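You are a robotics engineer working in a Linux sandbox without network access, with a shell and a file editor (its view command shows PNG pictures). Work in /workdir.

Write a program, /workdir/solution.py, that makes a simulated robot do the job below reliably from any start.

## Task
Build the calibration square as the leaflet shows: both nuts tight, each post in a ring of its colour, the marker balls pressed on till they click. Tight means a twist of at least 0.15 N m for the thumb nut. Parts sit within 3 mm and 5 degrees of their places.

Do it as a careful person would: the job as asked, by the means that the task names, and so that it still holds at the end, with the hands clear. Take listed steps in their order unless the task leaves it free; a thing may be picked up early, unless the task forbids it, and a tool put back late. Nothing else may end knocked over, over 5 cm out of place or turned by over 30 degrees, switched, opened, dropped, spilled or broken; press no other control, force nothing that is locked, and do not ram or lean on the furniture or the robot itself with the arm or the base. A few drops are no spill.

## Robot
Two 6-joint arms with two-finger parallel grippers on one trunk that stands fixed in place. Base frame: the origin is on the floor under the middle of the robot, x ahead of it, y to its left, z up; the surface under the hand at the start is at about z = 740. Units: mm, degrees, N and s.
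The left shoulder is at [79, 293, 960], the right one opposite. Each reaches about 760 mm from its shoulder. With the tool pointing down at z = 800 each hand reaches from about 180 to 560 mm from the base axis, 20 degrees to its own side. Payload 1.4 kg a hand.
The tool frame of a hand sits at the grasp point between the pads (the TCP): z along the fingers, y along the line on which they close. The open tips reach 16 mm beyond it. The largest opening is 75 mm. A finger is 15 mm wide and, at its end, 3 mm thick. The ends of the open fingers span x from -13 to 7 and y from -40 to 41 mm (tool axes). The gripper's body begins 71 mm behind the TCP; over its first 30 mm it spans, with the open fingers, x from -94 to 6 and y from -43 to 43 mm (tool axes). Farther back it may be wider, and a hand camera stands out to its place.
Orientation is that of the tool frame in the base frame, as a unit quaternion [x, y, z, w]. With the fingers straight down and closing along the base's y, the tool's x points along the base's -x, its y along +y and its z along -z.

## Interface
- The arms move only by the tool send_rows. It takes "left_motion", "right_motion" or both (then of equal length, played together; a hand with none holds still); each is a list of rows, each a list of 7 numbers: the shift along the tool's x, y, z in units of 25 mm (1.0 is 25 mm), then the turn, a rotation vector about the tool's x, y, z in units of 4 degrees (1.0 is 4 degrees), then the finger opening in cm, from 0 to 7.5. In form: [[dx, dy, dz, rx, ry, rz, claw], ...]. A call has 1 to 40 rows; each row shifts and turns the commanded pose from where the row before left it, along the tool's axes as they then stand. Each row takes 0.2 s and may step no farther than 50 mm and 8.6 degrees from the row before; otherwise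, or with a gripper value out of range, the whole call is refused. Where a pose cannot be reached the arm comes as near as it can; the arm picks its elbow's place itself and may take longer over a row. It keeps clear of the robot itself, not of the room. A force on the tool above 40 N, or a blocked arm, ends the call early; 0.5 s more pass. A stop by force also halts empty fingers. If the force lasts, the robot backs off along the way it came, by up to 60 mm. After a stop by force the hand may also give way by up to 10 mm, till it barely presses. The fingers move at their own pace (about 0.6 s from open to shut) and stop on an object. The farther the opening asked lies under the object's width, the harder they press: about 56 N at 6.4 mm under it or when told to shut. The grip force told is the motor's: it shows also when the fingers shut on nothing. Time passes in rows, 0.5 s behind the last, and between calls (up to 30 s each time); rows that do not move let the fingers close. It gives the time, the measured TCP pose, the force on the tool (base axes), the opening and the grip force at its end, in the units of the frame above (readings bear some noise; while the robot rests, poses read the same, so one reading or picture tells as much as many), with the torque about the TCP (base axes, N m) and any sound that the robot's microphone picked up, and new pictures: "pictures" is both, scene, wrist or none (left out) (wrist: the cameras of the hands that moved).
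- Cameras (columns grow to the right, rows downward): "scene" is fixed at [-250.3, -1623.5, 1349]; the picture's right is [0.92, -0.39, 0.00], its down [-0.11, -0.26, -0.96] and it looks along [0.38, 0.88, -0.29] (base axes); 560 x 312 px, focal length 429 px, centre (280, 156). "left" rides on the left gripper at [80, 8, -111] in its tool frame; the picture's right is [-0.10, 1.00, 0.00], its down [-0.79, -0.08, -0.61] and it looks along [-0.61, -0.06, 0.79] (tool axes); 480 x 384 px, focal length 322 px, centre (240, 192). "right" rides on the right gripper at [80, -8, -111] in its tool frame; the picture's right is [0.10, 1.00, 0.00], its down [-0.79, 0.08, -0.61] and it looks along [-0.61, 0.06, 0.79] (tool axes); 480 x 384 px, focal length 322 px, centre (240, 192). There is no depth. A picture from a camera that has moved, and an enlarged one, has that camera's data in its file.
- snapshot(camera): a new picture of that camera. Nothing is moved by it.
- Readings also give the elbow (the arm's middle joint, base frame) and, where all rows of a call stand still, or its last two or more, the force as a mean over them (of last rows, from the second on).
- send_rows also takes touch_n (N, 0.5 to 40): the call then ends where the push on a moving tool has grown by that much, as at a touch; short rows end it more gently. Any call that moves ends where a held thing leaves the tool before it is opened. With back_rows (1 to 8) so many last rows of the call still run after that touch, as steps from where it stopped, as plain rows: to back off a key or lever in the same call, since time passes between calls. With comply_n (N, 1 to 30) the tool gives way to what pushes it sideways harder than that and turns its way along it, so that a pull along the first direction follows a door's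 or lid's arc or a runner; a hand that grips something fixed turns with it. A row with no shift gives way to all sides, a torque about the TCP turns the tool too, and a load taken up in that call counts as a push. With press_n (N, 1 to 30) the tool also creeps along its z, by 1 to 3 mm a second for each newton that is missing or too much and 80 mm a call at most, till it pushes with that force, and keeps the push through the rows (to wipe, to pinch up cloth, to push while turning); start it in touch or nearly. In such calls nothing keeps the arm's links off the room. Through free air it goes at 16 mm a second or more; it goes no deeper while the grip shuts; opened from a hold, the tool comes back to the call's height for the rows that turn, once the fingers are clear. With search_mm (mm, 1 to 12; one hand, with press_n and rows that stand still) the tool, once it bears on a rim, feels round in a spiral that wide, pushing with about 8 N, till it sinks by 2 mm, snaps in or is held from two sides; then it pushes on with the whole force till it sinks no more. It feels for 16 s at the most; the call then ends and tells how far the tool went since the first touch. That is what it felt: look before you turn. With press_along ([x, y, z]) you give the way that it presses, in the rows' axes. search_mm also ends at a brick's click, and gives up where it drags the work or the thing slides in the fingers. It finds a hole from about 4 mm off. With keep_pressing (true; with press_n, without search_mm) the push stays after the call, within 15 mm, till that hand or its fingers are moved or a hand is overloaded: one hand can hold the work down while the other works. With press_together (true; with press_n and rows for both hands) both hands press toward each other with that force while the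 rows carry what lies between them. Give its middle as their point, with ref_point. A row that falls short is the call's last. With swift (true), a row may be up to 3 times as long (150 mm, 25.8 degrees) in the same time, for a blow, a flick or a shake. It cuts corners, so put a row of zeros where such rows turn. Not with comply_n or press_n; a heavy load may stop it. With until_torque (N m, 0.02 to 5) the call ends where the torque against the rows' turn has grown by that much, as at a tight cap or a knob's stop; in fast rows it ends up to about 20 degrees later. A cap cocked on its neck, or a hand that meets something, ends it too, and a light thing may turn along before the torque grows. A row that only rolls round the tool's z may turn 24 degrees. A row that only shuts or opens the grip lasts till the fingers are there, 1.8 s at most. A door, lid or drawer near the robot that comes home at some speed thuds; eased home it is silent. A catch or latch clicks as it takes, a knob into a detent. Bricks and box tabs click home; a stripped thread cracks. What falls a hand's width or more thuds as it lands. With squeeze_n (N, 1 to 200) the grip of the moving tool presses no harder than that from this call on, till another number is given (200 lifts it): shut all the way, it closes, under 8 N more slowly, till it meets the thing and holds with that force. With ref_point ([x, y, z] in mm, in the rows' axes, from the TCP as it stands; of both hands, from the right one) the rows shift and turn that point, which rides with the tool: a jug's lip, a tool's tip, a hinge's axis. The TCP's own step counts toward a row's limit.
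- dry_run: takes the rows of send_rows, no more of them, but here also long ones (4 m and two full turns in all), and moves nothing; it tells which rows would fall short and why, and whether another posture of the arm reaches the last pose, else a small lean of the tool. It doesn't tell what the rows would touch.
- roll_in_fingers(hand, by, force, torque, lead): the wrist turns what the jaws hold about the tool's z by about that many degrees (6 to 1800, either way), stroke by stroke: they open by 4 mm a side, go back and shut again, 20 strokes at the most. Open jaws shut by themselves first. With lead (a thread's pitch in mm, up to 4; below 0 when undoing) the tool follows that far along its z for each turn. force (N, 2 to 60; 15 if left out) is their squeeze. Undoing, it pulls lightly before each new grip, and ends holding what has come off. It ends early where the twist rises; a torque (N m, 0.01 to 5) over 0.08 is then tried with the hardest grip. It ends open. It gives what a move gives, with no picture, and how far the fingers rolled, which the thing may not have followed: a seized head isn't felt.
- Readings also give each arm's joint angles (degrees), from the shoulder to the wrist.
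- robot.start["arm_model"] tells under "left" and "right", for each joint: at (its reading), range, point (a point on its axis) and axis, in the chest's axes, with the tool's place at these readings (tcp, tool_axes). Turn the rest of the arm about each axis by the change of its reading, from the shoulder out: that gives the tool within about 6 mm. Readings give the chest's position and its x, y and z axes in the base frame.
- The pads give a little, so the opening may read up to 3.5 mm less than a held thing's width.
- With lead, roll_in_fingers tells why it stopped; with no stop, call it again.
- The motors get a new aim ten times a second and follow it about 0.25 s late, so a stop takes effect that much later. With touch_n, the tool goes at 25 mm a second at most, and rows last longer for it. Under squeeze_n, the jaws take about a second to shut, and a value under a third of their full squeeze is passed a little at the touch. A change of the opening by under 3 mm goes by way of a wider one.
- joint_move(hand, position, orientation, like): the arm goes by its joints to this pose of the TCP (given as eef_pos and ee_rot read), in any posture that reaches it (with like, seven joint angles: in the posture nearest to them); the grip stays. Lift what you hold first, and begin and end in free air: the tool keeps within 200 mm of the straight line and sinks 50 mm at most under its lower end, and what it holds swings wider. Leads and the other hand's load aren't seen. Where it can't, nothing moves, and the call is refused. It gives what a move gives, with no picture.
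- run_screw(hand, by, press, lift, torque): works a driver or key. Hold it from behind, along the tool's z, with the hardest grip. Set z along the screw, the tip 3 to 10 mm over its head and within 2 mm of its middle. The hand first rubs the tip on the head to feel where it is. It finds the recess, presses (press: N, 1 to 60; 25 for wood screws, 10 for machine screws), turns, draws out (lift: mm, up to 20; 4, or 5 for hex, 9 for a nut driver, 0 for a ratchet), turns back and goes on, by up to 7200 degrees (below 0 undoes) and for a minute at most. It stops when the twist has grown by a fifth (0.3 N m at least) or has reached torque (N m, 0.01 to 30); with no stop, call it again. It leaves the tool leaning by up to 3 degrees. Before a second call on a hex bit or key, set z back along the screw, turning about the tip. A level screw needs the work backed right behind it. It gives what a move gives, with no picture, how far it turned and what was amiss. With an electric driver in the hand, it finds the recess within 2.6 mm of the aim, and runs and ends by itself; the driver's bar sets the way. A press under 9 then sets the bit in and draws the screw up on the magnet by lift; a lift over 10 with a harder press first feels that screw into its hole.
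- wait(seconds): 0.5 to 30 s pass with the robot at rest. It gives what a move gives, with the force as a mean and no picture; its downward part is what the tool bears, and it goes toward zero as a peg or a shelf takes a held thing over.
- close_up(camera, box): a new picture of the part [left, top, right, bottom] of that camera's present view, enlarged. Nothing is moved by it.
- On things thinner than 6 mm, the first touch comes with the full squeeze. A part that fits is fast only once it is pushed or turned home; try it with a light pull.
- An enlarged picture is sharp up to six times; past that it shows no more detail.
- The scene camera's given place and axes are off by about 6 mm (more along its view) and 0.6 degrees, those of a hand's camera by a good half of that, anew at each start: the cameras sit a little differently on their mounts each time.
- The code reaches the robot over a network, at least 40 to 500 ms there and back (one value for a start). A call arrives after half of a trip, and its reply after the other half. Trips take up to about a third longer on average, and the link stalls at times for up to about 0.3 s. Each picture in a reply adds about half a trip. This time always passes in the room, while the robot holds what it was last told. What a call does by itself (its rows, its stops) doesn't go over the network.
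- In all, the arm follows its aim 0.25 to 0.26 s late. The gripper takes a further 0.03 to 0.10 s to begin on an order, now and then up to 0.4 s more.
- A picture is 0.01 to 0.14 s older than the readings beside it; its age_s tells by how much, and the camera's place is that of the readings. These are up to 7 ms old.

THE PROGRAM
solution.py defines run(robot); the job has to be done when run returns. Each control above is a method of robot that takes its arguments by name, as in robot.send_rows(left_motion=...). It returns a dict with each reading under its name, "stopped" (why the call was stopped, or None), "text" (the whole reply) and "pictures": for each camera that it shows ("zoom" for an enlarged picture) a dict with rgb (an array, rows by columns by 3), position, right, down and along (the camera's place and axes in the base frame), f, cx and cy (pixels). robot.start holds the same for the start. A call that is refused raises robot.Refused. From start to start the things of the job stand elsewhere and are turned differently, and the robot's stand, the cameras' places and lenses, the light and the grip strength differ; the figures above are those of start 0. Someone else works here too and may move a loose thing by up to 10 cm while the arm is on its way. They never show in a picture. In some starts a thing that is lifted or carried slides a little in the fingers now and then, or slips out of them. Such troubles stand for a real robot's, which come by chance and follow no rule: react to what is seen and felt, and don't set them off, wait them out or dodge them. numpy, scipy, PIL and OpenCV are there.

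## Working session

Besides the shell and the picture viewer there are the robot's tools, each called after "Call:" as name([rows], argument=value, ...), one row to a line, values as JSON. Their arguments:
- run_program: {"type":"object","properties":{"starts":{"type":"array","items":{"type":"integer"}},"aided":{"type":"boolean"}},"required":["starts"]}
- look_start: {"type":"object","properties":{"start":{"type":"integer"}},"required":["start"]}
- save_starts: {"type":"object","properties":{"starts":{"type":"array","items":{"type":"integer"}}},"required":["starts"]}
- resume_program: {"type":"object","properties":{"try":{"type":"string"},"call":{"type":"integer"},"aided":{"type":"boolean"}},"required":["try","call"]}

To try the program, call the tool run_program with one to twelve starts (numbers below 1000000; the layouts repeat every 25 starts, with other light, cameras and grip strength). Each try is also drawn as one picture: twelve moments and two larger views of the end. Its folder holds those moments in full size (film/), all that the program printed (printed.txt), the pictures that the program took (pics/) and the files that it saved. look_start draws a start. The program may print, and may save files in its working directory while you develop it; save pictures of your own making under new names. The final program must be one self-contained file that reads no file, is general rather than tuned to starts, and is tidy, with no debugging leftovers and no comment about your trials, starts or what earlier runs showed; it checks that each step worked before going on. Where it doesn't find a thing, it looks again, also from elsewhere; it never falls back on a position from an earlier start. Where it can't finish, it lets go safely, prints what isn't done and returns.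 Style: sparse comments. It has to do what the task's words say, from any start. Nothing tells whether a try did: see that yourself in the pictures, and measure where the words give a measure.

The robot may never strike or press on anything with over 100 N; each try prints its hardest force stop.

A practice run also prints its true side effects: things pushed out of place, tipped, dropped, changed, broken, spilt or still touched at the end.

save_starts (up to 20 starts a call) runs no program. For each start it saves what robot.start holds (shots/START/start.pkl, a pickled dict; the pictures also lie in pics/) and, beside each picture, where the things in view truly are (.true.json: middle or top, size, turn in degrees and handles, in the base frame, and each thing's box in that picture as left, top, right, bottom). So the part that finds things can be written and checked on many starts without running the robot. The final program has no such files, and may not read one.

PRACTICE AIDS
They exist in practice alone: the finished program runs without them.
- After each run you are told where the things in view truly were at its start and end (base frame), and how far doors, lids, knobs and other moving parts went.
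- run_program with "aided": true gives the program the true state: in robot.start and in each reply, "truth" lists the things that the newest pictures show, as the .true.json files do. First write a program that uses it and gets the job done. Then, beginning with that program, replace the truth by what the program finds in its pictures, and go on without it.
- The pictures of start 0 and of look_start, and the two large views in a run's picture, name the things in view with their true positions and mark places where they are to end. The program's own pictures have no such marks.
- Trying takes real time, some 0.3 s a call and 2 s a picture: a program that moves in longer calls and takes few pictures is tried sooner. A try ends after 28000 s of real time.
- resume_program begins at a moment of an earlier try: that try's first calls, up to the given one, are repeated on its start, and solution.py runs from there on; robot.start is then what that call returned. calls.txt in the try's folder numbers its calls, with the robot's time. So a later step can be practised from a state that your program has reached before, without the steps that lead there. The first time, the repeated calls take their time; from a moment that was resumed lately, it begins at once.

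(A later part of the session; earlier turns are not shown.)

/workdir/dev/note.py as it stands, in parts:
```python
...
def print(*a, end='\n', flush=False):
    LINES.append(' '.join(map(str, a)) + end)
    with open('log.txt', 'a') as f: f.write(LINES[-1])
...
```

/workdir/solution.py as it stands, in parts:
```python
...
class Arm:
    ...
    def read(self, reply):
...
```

Call:
run_program(starts=[174,180,181,182,183,184,185,186,187,188])

```text
start 174: the program ran to its end; ended at 2455 s after 905 calls; force stops 0; side effects: none; picture: runs/060_start174/film.png
truly, at the start (base frame, mm): corner piece middle [409.0, 141.0, 756.0], turned 79.0 degrees; long arm middle [640.0, -100.0, 750.0], turned -90.0 degrees; short arm middle [692.0, -64.0, 750.0], turned 89.0 degrees; spirit level middle [467.0, -104.0, 749.0], turned -113.0 degrees; spirit level middle [388.0, 287.0, 749.0], turned 68.0 degrees; tall gold post middle [556.0, -390.0, 786.0], turned -100.0 degrees; short red post middle [490.0, -44.0, 759.0], turned -127.0 degrees; medium blue post middle [504.0, -426.0, 775.0], turned -100.0 degrees; short red post middle [524.0, -197.0, 759.0], turned -147.0 degrees; medium blue post middle [564.0, -345.0, 775.0], turned -100.0 degrees; tall gold post middle [549.0, -434.0, 786.0], turned -100.0 degrees; thumb nut middle [531.0, 53.0, 747.0], turned 88.0 degrees; thumb nut middle [480.0, 283.0, 747.0], turned 126.0 degrees; marker ball middle [683.0, -317.0, 754.0], turned -147.0 degrees; marker ball middle [431.0, -309.0, 762.0], turned -141.0 degrees; marker ball middle [593.0, 14.0, 754.0], turned 168.0 degrees
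truly, at the end (base frame, mm): corner piece middle [398.0, 110.0, 756.0], turned -91.0 degrees; long arm middle [367.0, -5.0, 750.0], turned -91.0 degrees; short arm middle [487.0, 135.0, 750.0], turned -2.0 degrees; spirit level middle [367.0, -10.0, 762.0], turned -92.0 degrees; short red post middle [365.0, -112.0, 768.0], turned 141.0 degrees; medium blue post middle [466.0, 136.0, 777.0], turned -39.0 degrees; short red post middle [369.0, 43.0, 768.0], turned -36.0 degrees; medium blue post middle [366.0, -62.0, 777.0], turned -156.0 degrees; tall gold post middle [371.0, 138.0, 789.0], turned -35.0 degrees; thumb nut middle [423.0, 137.0, 767.0], turned 158.0 degrees; thumb nut middle [370.0, 86.0, 767.0], turned 85.0 degrees; marker ball middle [371.0, 138.0, 836.0], turned -114.0 degrees; marker ball middle [366.0, -62.0, 814.0], turned -97.0 degrees; marker ball middle [369.0, 43.0, 796.0], turned -134.0 degrees; marker ball middle [466.0, 136.0, 814.0], turned 20.0 degrees; marker ball middle [365.0, -112.0, 796.0], turned 49.0 degrees
The square is built.

start 180: the program ran to its end; ended at 1567 s after 652 calls; force stops 0; side effects: none; picture: runs/060_start180/film.png
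truly, at the start (base frame, mm): corner piece middle [314.0, -174.0, 756.0], turned -93.0 degrees; long arm middle [561.0, -32.0, 750.0], turned 89.0 degrees; short arm middle [582.0, 191.0, 750.0], turned -176.0 degrees; spirit level middle [383.0, 25.0, 749.0], turned 34.0 degrees; spirit level middle [497.0, 109.0, 749.0], turned 77.0 degrees; tall gold post middle [550.0, -413.0, 786.0], turned -77.0 degrees; short red post middle [566.0, -543.0, 759.0], turned 169.0 degrees; medium blue post middle [516.0, -467.0, 775.0], turned -77.0 degrees; short red post middle [340.0, -550.0, 759.0], turned -157.0 degrees; medium blue post middle [539.0, -370.0, 775.0], turned -77.0 degrees; tall gold post middle [560.0, -457.0, 786.0], turned -77.0 degrees; thumb nut middle [407.0, 146.0, 747.0], turned -41.0 degrees; thumb nut middle [354.0, -31.0, 747.0], turned 120.0 degrees; marker ball middle [705.0, -360.0, 754.0], turned -13.0 degrees; marker ball middle [456.0, -472.0, 762.0], turned 180.0 degrees; marker ball middle [452.0, -131.0, 754.0], turned 120.0 degrees
truly, at the end (base frame, mm): corner piece middle [335.0, -136.0, 756.0], turned -61.0 degrees; long arm middle [368.0, -250.0, 750.0], turned -60.0 degrees; short arm middle [399.0, -69.0, 750.0], turned 29.0 degrees; spirit level middle [369.0, -253.0, 762.0], turned -60.0 degrees; spirit level middle [425.0, -55.0, 762.0], turned 29.0 degrees; tall gold post middle [469.0, -31.0, 788.0], turned -31.0 degrees; short red post middle [344.0, -208.0, 768.0], turned -153.0 degrees; medium blue post middle [381.0, -78.0, 777.0], turned 57.0 degrees; short red post middle [422.0, -342.0, 768.0], turned -125.0 degrees; medium blue post middle [397.0, -299.0, 777.0], turned 24.0 degrees; tall gold post middle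 [297.0, -125.0, 789.0], turned 77.0 degrees; thumb nut middle [322.0, -171.0, 767.0], turned -107.0 degrees; thumb nut middle [343.0, -100.0, 767.0], turned 88.0 degrees; marker ball middle [297.0, -125.0, 836.0], turned -121.0 degrees; marker ball middle [381.0, -78.0, 814.0], turned 132.0 degrees; marker ball middle [422.0, -342.0, 796.0], turned 124.0 degrees
Trying again: out of reach
The square is built.

start 181: the program ran to its end; ended at 1634 s after 688 calls; force stops 0; side effects: none; picture: runs/060_start181/film.png
truly, at the start (base frame, mm): corner piece middle [432.0, -89.0, 756.0], turned -10.0 degrees; long arm middle [509.0, -228.0, 750.0], turned 159.0 degrees; short arm middle [306.0, 145.0, 750.0], turned -104.0 degrees; spirit level middle [406.0, 14.0, 749.0], turned -131.0 degrees; spirit level middle [316.0, -98.0, 749.0], turned 92.0 degrees; tall gold post middle [557.0, -445.0, 786.0], turned -83.0 degrees; short red post middle [469.0, 9.0, 759.0], turned -52.0 degrees; medium blue post middle [518.0, -495.0, 775.0], turned -83.0 degrees; short red post middle [619.0, -389.0, 759.0], turned 1.0 degrees; medium blue post middle [552.0, -400.0, 775.0], turned -83.0 degrees; tall gold post middle [563.0, -490.0, 786.0], turned -83.0 degrees; thumb nut middle [537.0, 21.0, 747.0], turned 8.0 degrees; thumb nut middle [518.0, 126.0, 747.0], turned -148.0 degrees; marker ball middle [313.0, -288.0, 754.0], turned 56.0 degrees; marker ball middle [321.0, -225.0, 754.0], turned 87.0 degrees; marker ball middle [663.0, -476.0, 754.0], turned 63.0 degrees
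truly, at the end (base frame, mm): corner piece middle [465.0, -280.0, 756.0], turned 106.0 degrees; long arm middle [461.0, -161.0, 750.0], turned 106.0 degrees; short arm middle [388.0, -332.0, 750.0], turned -164.0 degrees; spirit level middle [360.0, -340.0, 762.0], turned -164.0 degrees; spirit level middle [459.0, -158.0, 762.0], turned 106.0 degrees; tall gold post middle [312.0, -354.0, 788.0], turned -86.0 degrees; short red post middle [474.0, -208.0, 768.0], turned 19.0 degrees; medium blue post middle [408.0, -326.0, 777.0], turned -143.0 degrees; short red post middle [432.0, -58.0, 768.0], turned 45.0 degrees; medium blue post middle [445.0, -107.0, 777.0], turned 50.0 degrees; tall gold post middle [499.0, -299.0, 789.0], turned -82.0 degrees; thumb nut middle [485.0, -249.0, 767.0], turned -36.0 degrees; thumb nut middle [450.0, -314.0, 767.0], turned 59.0 degrees; marker ball middle [445.0, -107.0, 814.0], turned 48.0 degrees; marker ball middle [474.0, -208.0, 796.0], turned 85.0 degrees; marker ball middle [408.0, -326.0, 814.0], turned 84.0 degrees
The square is built.

start 182: the program ran to its end; ended at 1779 s after 671 calls; force stops 0; side effects: none; picture: runs/060_start182/film.png
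truly, at the start (base frame, mm): corner piece middle [442.0, -69.0, 756.0], turned 171.0 degrees; long arm middle [507.0, 56.0, 750.0], turned 170.0 degrees; short arm middle [560.0, 220.0, 750.0], turned 74.0 degrees; spirit level middle [344.0, 10.0, 749.0], turned 132.0 degrees; spirit level middle [458.0, 276.0, 749.0], turned 76.0 degrees; tall gold post middle [518.0, -286.0, 786.0], turned -85.0 degrees; short red post middle [396.0, -150.0, 759.0], turned 99.0 degrees; medium blue post middle [477.0, -334.0, 775.0], turned -85.0 degrees; short red post middle [376.0, -349.0, 767.0], turned 172.0 degrees; medium blue post middle [514.0, -241.0, 775.0], turned -85.0 degrees; tall gold post middle [522.0, -330.0, 786.0], turned -85.0 degrees; thumb nut middle [541.0, -98.0, 747.0], turned 2.0 degrees; thumb nut middle [457.0, 345.0, 747.0], turned -136.0 degrees; marker ball middle [281.0, -61.0, 754.0], turned 75.0 degrees; marker ball middle [493.0, -407.0, 754.0], turned 179.0 degrees; marker ball middle [416.0, -466.0, 754.0], turned 25.0 degrees
truly, at the end (base frame, mm): corner piece middle [325.0, 40.0, 756.0], turned -45.0 degrees; long arm middle [387.0, -62.0, 750.0], turned -45.0 degrees; short arm middle [369.0, 121.0, 750.0], turned 44.0 degrees; spirit level middle [390.0, -64.0, 762.0], turned 135.0 degrees; spirit level middle [390.0, 142.0, 762.0], turned 44.0 degrees; tall gold post middle [425.0, 177.0, 788.0], turned -36.0 degrees; short red post middle [353.0, -27.0, 768.0], turned 125.0 degrees; medium blue post middle [354.0, 106.0, 777.0], turned 7.0 degrees; short red post middle [462.0, -137.0, 768.0], turned -146.0 degrees; medium blue post middle [427.0, -102.0, 777.0], turned -144.0 degrees; tall gold post middle [285.0, 40.0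, 789.0], turned 71.0 degrees; thumb nut middle [322.0, 3.0, 767.0], turned 163.0 degrees; thumb nut middle [323.0, 77.0, 767.0], turned 137.0 degrees; marker ball middle [285.0, 40.0, 836.0], turned 92.0 degrees; marker ball middle [427.0, -102.0, 814.0], turned -98.0 degrees; marker ball middle [462.0, -137.0, 796.0], turned 124.0 degrees
Trying again: the long arm is not where it should be
The square is built.

start 183: the program ran to its end; ended at 1642 s after 699 calls; force stops 0; side effects: none; picture: runs/060_start183/film.png
truly, at the start (base frame, mm): corner piece middle [563.0, 105.0, 756.0], turned -135.0 degrees; long arm middle [540.0, -100.0, 750.0], turned -90.0 degrees; short arm middle [306.0, 189.0, 750.0], turned -100.0 degrees; spirit level middle [402.0, -37.0, 749.0], turned 125.0 degrees; spirit level middle [396.0, 340.0, 749.0], turned 149.0 degrees; tall gold post middle [591.0, -340.0, 786.0], turned -92.0 degrees; short red post middle [419.0, -231.0, 759.0], turned 147.0 degrees; medium blue post middle [545.0, -384.0, 775.0], turned -92.0 degrees; short red post middle [444.0, 104.0, 759.0], turned 90.0 degrees; medium blue post middle [593.0, -295.0, 775.0], turned -92.0 degrees; tall gold post middle [590.0, -385.0, 786.0], turned -92.0 degrees; thumb nut middle [471.0, -188.0, 747.0], turned 25.0 degrees; thumb nut middle [374.0, 116.0, 747.0], turned -17.0 degrees; marker ball middle [276.0, -334.0, 754.0], turned -27.0 degrees; marker ball middle [352.0, -242.0, 754.0], turned 164.0 degrees; marker ball middle [400.0, -173.0, 754.0], turned -83.0 degrees
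truly, at the end (base frame, mm): corner piece middle [321.0, 13.0, 756.0], turned -90.0 degrees; long arm middle [294.0, -103.0, 750.0], turned -90.0 degrees; short arm middle [410.0, 40.0, 750.0], turned 0.0 degrees; spirit level middle [294.0, -107.0, 762.0], turned 90.0 degrees; spirit level middle [439.0, 40.0, 762.0], turned 179.0 degrees; tall gold post middle [489.0, 40.0, 788.0], turned -34.0 degrees; short red post middle [295.0, -210.0, 768.0], turned 155.0 degrees; medium blue post middle [294.0, -159.0, 777.0], turned 51.0 degrees; short red post middle [294.0, -55.0, 768.0], turned 27.0 degrees; medium blue post middle [389.0, 41.0, 777.0], turned -43.0 degrees; tall gold post middle [294.0, 41.0, 789.0], turned -27.0 degrees; thumb nut middle [346.0, 41.0, 767.0], turned 147.0 degrees; thumb nut middle [294.0, -12.0, 767.0], turned -79.0 degrees; marker ball middle [489.0, 40.0, 836.0], turned 90.0 degrees; marker ball middle [294.0, 41.0, 836.0], turned -69.0 degrees; marker ball middle [294.0, -159.0, 814.0], turned -70.0 degrees
Trying again: the long arm is not where it should be
Trying again: the nut is not where it should be
The square is built.

start 184: the program ran to its end; ended at 1827 s after 730 calls; force stops 0; side effects: none; picture: runs/060_start184/film.png
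truly, at the start (base frame, mm): corner piece middle [294.0, 64.0, 756.0], turned 99.0 degrees; long arm middle [467.0, -74.0, 750.0], turned 24.0 degrees; short arm middle [231.0, 252.0, 750.0], turned -88.0 degrees; spirit level middle [289.0, 390.0, 749.0], turned -103.0 degrees; spirit level middle [386.0, 221.0, 749.0], turned 130.0 degrees; tall gold post middle [507.0, -260.0, 786.0], turned -90.0 degrees; short red post middle [594.0, -242.0, 759.0], turned 168.0 degrees; medium blue post middle [461.0, -305.0, 775.0], turned -90.0 degrees; short red post middle [625.0, -307.0, 759.0], turned -108.0 degrees; medium blue post middle [507.0, -215.0, 775.0], turned -90.0 degrees; tall gold post middle [506.0, -305.0, 786.0], turned -90.0 degrees; thumb nut middle [304.0, 223.0, 747.0], turned -159.0 degrees; thumb nut middle [480.0, 157.0, 747.0], turned -175.0 degrees; marker ball middle [279.0, -116.0, 754.0], turned 154.0 degrees; marker ball middle [557.0, -177.0, 754.0], turned 178.0 degrees; marker ball middle [405.0, -220.0, 762.0], turned 172.0 degrees
truly, at the end (base frame, mm): corner piece middle [286.0, -44.0, 756.0], turned -27.0 degrees; long arm middle [375.0, -122.0, 750.0], turned -28.0 degrees; short arm middle [303.0, 47.0, 750.0], turned 62.0 degrees; spirit level middle [379.0, -124.0, 762.0], turned 152.0 degrees; spirit level middle [317.0, 73.0, 762.0], turned 62.0 degrees; tall gold post middle [248.0, -55.0, 789.0], turned -120.0 degrees; short red post middle [332.0, -99.0, 768.0], turned 83.0 degrees; medium blue post middle [293.0, 29.0, 777.0], turned -27.0 degrees; short red post middle [470.0, -172.0, 768.0], turned -118.0 degrees; medium blue post middle [425.0, -149.0, 777.0], turned -129.0 degrees; tall gold post middle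 [341.0, 117.0, 788.0], turned -21.0 degrees; thumb nut middle [294.0, -79.0, 767.0], turned 49.0 degrees; thumb nut middle [272.0, -9.0, 767.0], turned 104.0 degrees; marker ball middle [332.0, -99.0, 796.0], turned -170.0 degrees; marker ball middle [469.0, -172.0, 796.0], turned 82.0 degrees; marker ball middle [425.0, -149.0, 814.0], turned -162.0 degrees
Trying again: the nut is not where it should be
Trying again: out of reach
Trying again: the gold post is not where it should be
The square is built.

start 185: the program ran to its end; ended at 3697 s after 1200 calls; force stops 0; side effects: square ball0 is still touched; picture: runs/060_start185/film.png
truly, at the start (base frame, mm): corner piece middle [347.0, -106.0, 756.0], turned 2.0 degrees; long arm middle [514.0, 24.0, 750.0], turned -87.0 degrees; short arm middle [430.0, 272.0, 750.0], turned 178.0 degrees; spirit level middle [435.0, 120.0, 749.0], turned 122.0 degrees; spirit level middle [301.0, 344.0, 749.0], turned 2.0 degrees; tall gold post middle [550.0, -262.0, 786.0], turned -98.0 degrees; short red post middle [230.0, -101.0, 759.0], turned 90.0 degrees; medium blue post middle [499.0, -300.0, 775.0], turned -98.0 degrees; short red post middle [672.0, -195.0, 759.0], turned -139.0 degrees; medium blue post middle [557.0, -217.0, 775.0], turned -98.0 degrees; tall gold post middle [543.0, -306.0, 786.0], turned -98.0 degrees; thumb nut middle [304.0, 78.0, 747.0], turned -27.0 degrees; thumb nut middle [401.0, 181.0, 747.0], turned 2.0 degrees; marker ball middle [428.0, -126.0, 754.0], turned 72.0 degrees; marker ball middle [452.0, -209.0, 762.0], turned -97.0 degrees; marker ball middle [311.0, -307.0, 754.0], turned -168.0 degrees
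truly, at the end (base frame, mm): corner piece middle [297.0, -61.0, 756.0], turned -69.0 degrees; long arm middle [315.0, -178.0, 750.0], turned -68.0 degrees; short arm middle [369.0, -2.0, 750.0], turned 22.0 degrees; spirit level middle [396.0, 8.0, 762.0], turned -158.0 degrees; spirit level middle [317.0, -182.0, 762.0], turned 112.0 degrees; tall gold post middle [261.0, -45.0, 789.0], turned -148.0 degrees; short red post middle [297.0, -133.0, 768.0], turned 44.0 degrees; medium blue post middle [286.0, -238.0, 748.0], turned 156.0 degrees; short red post middle [285.0, -448.0, 965.0], turned 68.0 degrees; medium blue post middle [350.0, -10.0, 777.0], turned 134.0 degrees; tall gold post middle [442.0, 27.0, 788.0], turned -56.0 degrees; thumb nut middle [280.0, -94.0, 767.0], turned -71.0 degrees; thumb nut middle [310.0, -27.0, 767.0], turned -46.0 degrees; marker ball middle [271.0, -439.0, 988.0], turned -115.0 degrees; marker ball middle [350.0, -10.0, 814.0], turned -132.0 degrees; marker ball middle [442.0, 27.0, 836.0], turned -129.0 degrees
Trying again: the red post is not where it should be
Trying again: the red post lies the other way round
Trying again: the red post is not where it should be
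Trying again: cannot see the red post in the fingers
Trying again: the red post is not where it should be
Trying again: the red post is not where it should be
Trying again: the red post is not where it should be
Trying again: cannot see the red post in the fingers
Trying again: the red post is not where it should be
Trying again: cannot see the red post in the fingers
Trying again: cannot find a red post
Trying again: cannot find a red post
Trying again: cannot find a red post
Trying again: cannot find a red post
Not done: red post not in place, ball not in place.

start 186: the program ran to its end; ended at 1620 s after 687 calls; force stops 0; side effects: none; picture: runs/060_start186/film.png
truly, at the start (base frame, mm): corner piece middle [494.0, 272.0, 756.0], turned 24.0 degrees; long arm middle [495.0, -133.0, 750.0], turned -3.0 degrees; short arm middle [499.0, 6.0, 750.0], turned 83.0 degrees; spirit level middle [300.0, -8.0, 749.0], turned 79.0 degrees; spirit level middle [632.0, 291.0, 749.0], turned -118.0 degrees; tall gold post middle [489.0, -382.0, 786.0], turned -99.0 degrees; short red post middle [269.0, -176.0, 759.0], turned 91.0 degrees; medium blue post middle [437.0, -420.0, 775.0], turned -99.0 degrees; short red post middle [644.0, 97.0, 759.0], turned 84.0 degrees; medium blue post middle [496.0, -338.0, 775.0], turned -99.0 degrees; tall gold post middle [481.0, -427.0, 786.0], turned -99.0 degrees; thumb nut middle [400.0, 0.0, 747.0], turned -142.0 degrees; thumb nut middle [417.0, 56.0, 747.0], turned 158.0 degrees; marker ball middle [556.0, -235.0, 754.0], turned 70.0 degrees; marker ball middle [700.0, -365.0, 754.0], turned 2.0 degrees; marker ball middle [340.0, -185.0, 754.0], turned 71.0 degrees
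truly, at the end (base frame, mm): corner piece middle [325.0, -33.0, 756.0], turned -30.0 degrees; long arm middle [411.0, -117.0, 750.0], turned -31.0 degrees; short arm middle [346.0, 56.0, 750.0], turned 60.0 degrees; spirit level middle [413.0, -118.0, 762.0], turned -31.0 degrees; spirit level middle [362.0, 82.0, 762.0], turned -120.0 degrees; tall gold post middle [386.0, 125.0, 788.0], turned -31.0 degrees; short red post middle [503.0, -171.0, 768.0], turned 125.0 degrees; medium blue post middle [336.0, 39.0, 777.0], turned -4.0 degrees; short red post middle [369.0, -92.0, 768.0], turned 55.0 degrees; medium blue post middle [460.0, -145.0, 777.0], turned -98.0 degrees; tall gold post middle [287.0, -43.0, 789.0], turned 24.0 degrees; thumb nut middle [332.0, -70.0, 767.0], turned -176.0 degrees; thumb nut middle [314.0, 2.0, 767.0], turned 118.0 degrees; marker ball middle [287.0, -43.0, 836.0], turned -156.0 degrees; marker ball middle [386.0, 125.0, 836.0], turned 69.0 degrees; marker ball middle [460.0, -145.0, 814.0], turned 122.0 degrees
Trying again: the long arm is not where it should be
The square is built.

start 187: the program ran to its end; ended at 1428 s after 621 calls; force stops 0; side effects: none; picture: runs/060_start187/film.png
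truly, at the start (base frame, mm): corner piece middle [268.0, -61.0, 756.0], turned 156.0 degrees; long arm middle [545.0, 129.0, 750.0], turned -70.0 degrees; short arm middle [438.0, 84.0, 750.0], turned 84.0 degrees; spirit level middle [317.0, 118.0, 749.0], turned -36.0 degrees; spirit level middle [592.0, 325.0, 749.0], turned -20.0 degrees; tall gold post middle [575.0, -307.0, 786.0], turned -98.0 degrees; short red post middle [429.0, -158.0, 759.0], turned -5.0 degrees; medium blue post middle [524.0, -345.0, 775.0], turned -98.0 degrees; short red post middle [538.0, -93.0, 759.0], turned 151.0 degrees; medium blue post middle [581.0, -262.0, 775.0], turned -98.0 degrees; tall gold post middle [568.0, -351.0, 786.0], turned -98.0 degrees; thumb nut middle [376.0, 312.0, 747.0], turned -65.0 degrees; thumb nut middle [434.0, 257.0, 747.0], turned -107.0 degrees; marker ball middle [366.0, -327.0, 754.0], turned 136.0 degrees; marker ball middle [308.0, 44.0, 754.0], turned -99.0 degrees; marker ball middle [564.0, -34.0, 754.0], turned 16.0 degrees
truly, at the end (base frame, mm): corner piece middle [329.0, -46.0, 756.0], turned -92.0 degrees; long arm middle [298.0, -161.0, 750.0], turned -91.0 degrees; short arm middle [418.0, -22.0, 750.0], turned -2.0 degrees; spirit level middle [298.0, -165.0, 762.0], turned -91.0 degrees; spirit level middle [447.0, -23.0, 762.0], turned -2.0 degrees; tall gold post middle [497.0, -25.0, 788.0], turned -69.0 degrees; short red post middle [299.0, -112.0, 768.0], turned 13.0 degrees; medium blue post middle [397.0, -21.0, 777.0], turned -116.0 degrees; short red post middle [295.0, -267.0, 768.0], turned -109.0 degrees; medium blue post middle [296.0, -217.0, 777.0], turned 171.0 degrees; tall gold post middle [302.0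, -17.0, 789.0], turned -49.0 degrees; thumb nut middle [354.0, -19.0, 767.0], turned -134.0 degrees; thumb nut middle [300.0, -69.0, 767.0], turned 161.0 degrees; marker ball middle [302.0, -17.0, 836.0], turned -164.0 degrees; marker ball middle [296.0, -217.0, 814.0], turned -143.0 degrees; marker ball middle [497.0, -25.0, 836.0], turned 17.0 degrees
The square is built.

start 188: the program ran to its end; ended at 1535 s after 617 calls; force stops 0; side effects: none; picture: runs/060_start188/film.png
truly, at the start (base frame, mm): corner piece middle [277.0, -136.0, 756.0], turned -128.0 degrees; long arm middle [540.0, -71.0, 750.0], turned -75.0 degrees; short arm middle [475.0, 217.0, 750.0], turned -146.0 degrees; spirit level middle [455.0, -25.0, 749.0], turned -66.0 degrees; spirit level middle [416.0, 360.0, 749.0], turned 161.0 degrees; tall gold post middle [534.0, -316.0, 786.0], turned -88.0 degrees; short red post middle [434.0, -164.0, 759.0], turned 176.0 degrees; medium blue post middle [491.0, -362.0, 775.0], turned -88.0 degrees; short red post middle [419.0, -373.0, 767.0], turned 31.0 degrees; medium blue post middle [533.0, -271.0, 775.0], turned -88.0 degrees; tall gold post middle [536.0, -361.0, 786.0], turned -88.0 degrees; thumb nut middle [494.0, 337.0, 747.0], turned 54.0 degrees; thumb nut middle [235.0, 100.0, 747.0], turned 119.0 degrees; marker ball middle [607.0, -297.0, 754.0], turned -159.0 degrees; marker ball middle [399.0, 30.0, 754.0], turned -101.0 degrees; marker ball middle [456.0, -329.0, 762.0], turned -74.0 degrees
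truly, at the end (base frame, mm): corner piece middle [320.0, -33.0, 756.0], turned -20.0 degrees; long arm middle [420.0, -98.0, 750.0], turned -19.0 degrees; short arm middle [324.0, 58.0, 750.0], turned 70.0 degrees; spirit level middle [423.0, -99.0, 762.0], turned 160.0 degrees; spirit level middle [334.0, 86.0, 762.0], turned 70.0 degrees; tall gold post middle [351.0, 133.0, 788.0], turned -33.0 degrees; short red post middle [374.0, -82.0, 768.0], turned -154.0 degrees; medium blue post middle [473.0, -117.0, 777.0], turned -10.0 degrees; short red post middle [520.0, -133.0, 768.0], turned 159.0 degrees; medium blue post middle [317.0, 39.0, 777.0], turned -125.0 degrees; tall gold post middle [284.0, -50.0, 789.0], turned 69.0 degrees; thumb nut middle [301.0, -1.0, 767.0], turned -30.0 degrees; thumb nut middle [333.0, -68.0, 767.0], turned 44.0 degrees; marker ball middle [473.0, -117.0, 814.0], turned -136.0 degrees; marker ball middle [317.0, 39.0, 814.0], turned -111.0 degrees; marker ball middle [284.0, -50.0, 836.0], turned -14.0 degrees
The square is built.
```

```bash
cd /workdir; cmp solution.py bak/solution_0720.py && echo same; python3 -c "import ast;ast.parse(open('solution.py').read());print('parses')"; ls -d runs/060*; tail -n 25 runs/060_start185/printed.txt
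```

```text
same
parses
runs/060_start174
runs/060_start180
runs/060_start181
runs/060_start182
runs/060_start183
runs/060_start184
runs/060_start185
runs/060_start186
runs/060_start187
runs/060_start188
Trying again: the red post is not where it should be
Trying again: the red post lies the other way round
Trying again: the red post is not where it should be
Trying again: cannot see the red post in the fingers
Trying again: the red post is not where it should be
Trying again: the red post is not where it should be
Trying again: the red post is not where it should be
Trying again: cannot see the red post in the fingers
Trying again: the red post is not where it should be
Trying again: cannot see the red post in the fingers
Trying again: cannot find a red post
Trying again: cannot find a red post
Trying again: cannot find a red post
Trying again: cannot find a red post
Not done: red post not in place, ball not in place.
```

View /workdir/runs/060_start185/film.png

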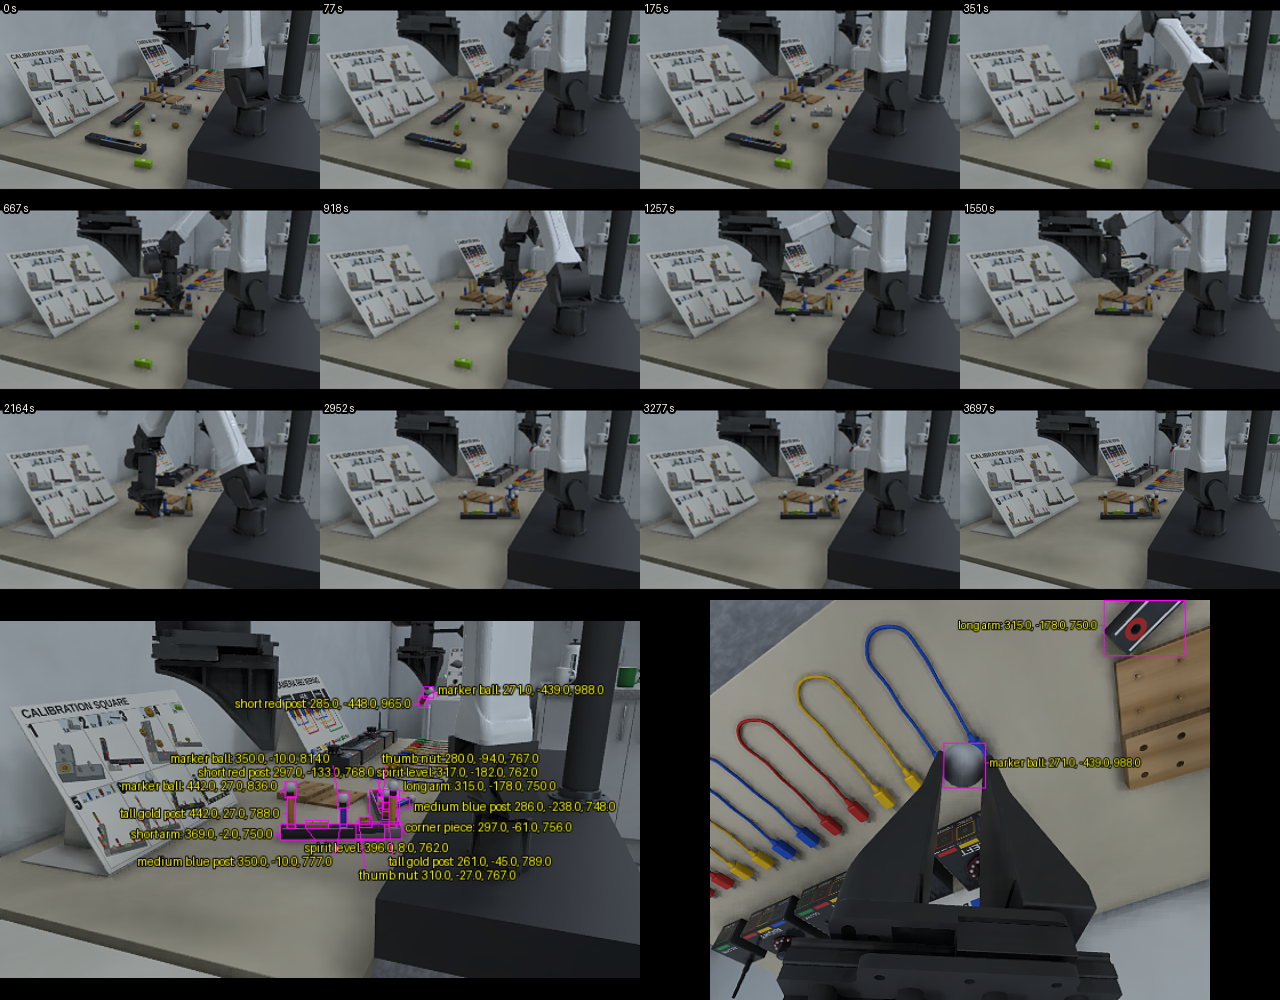

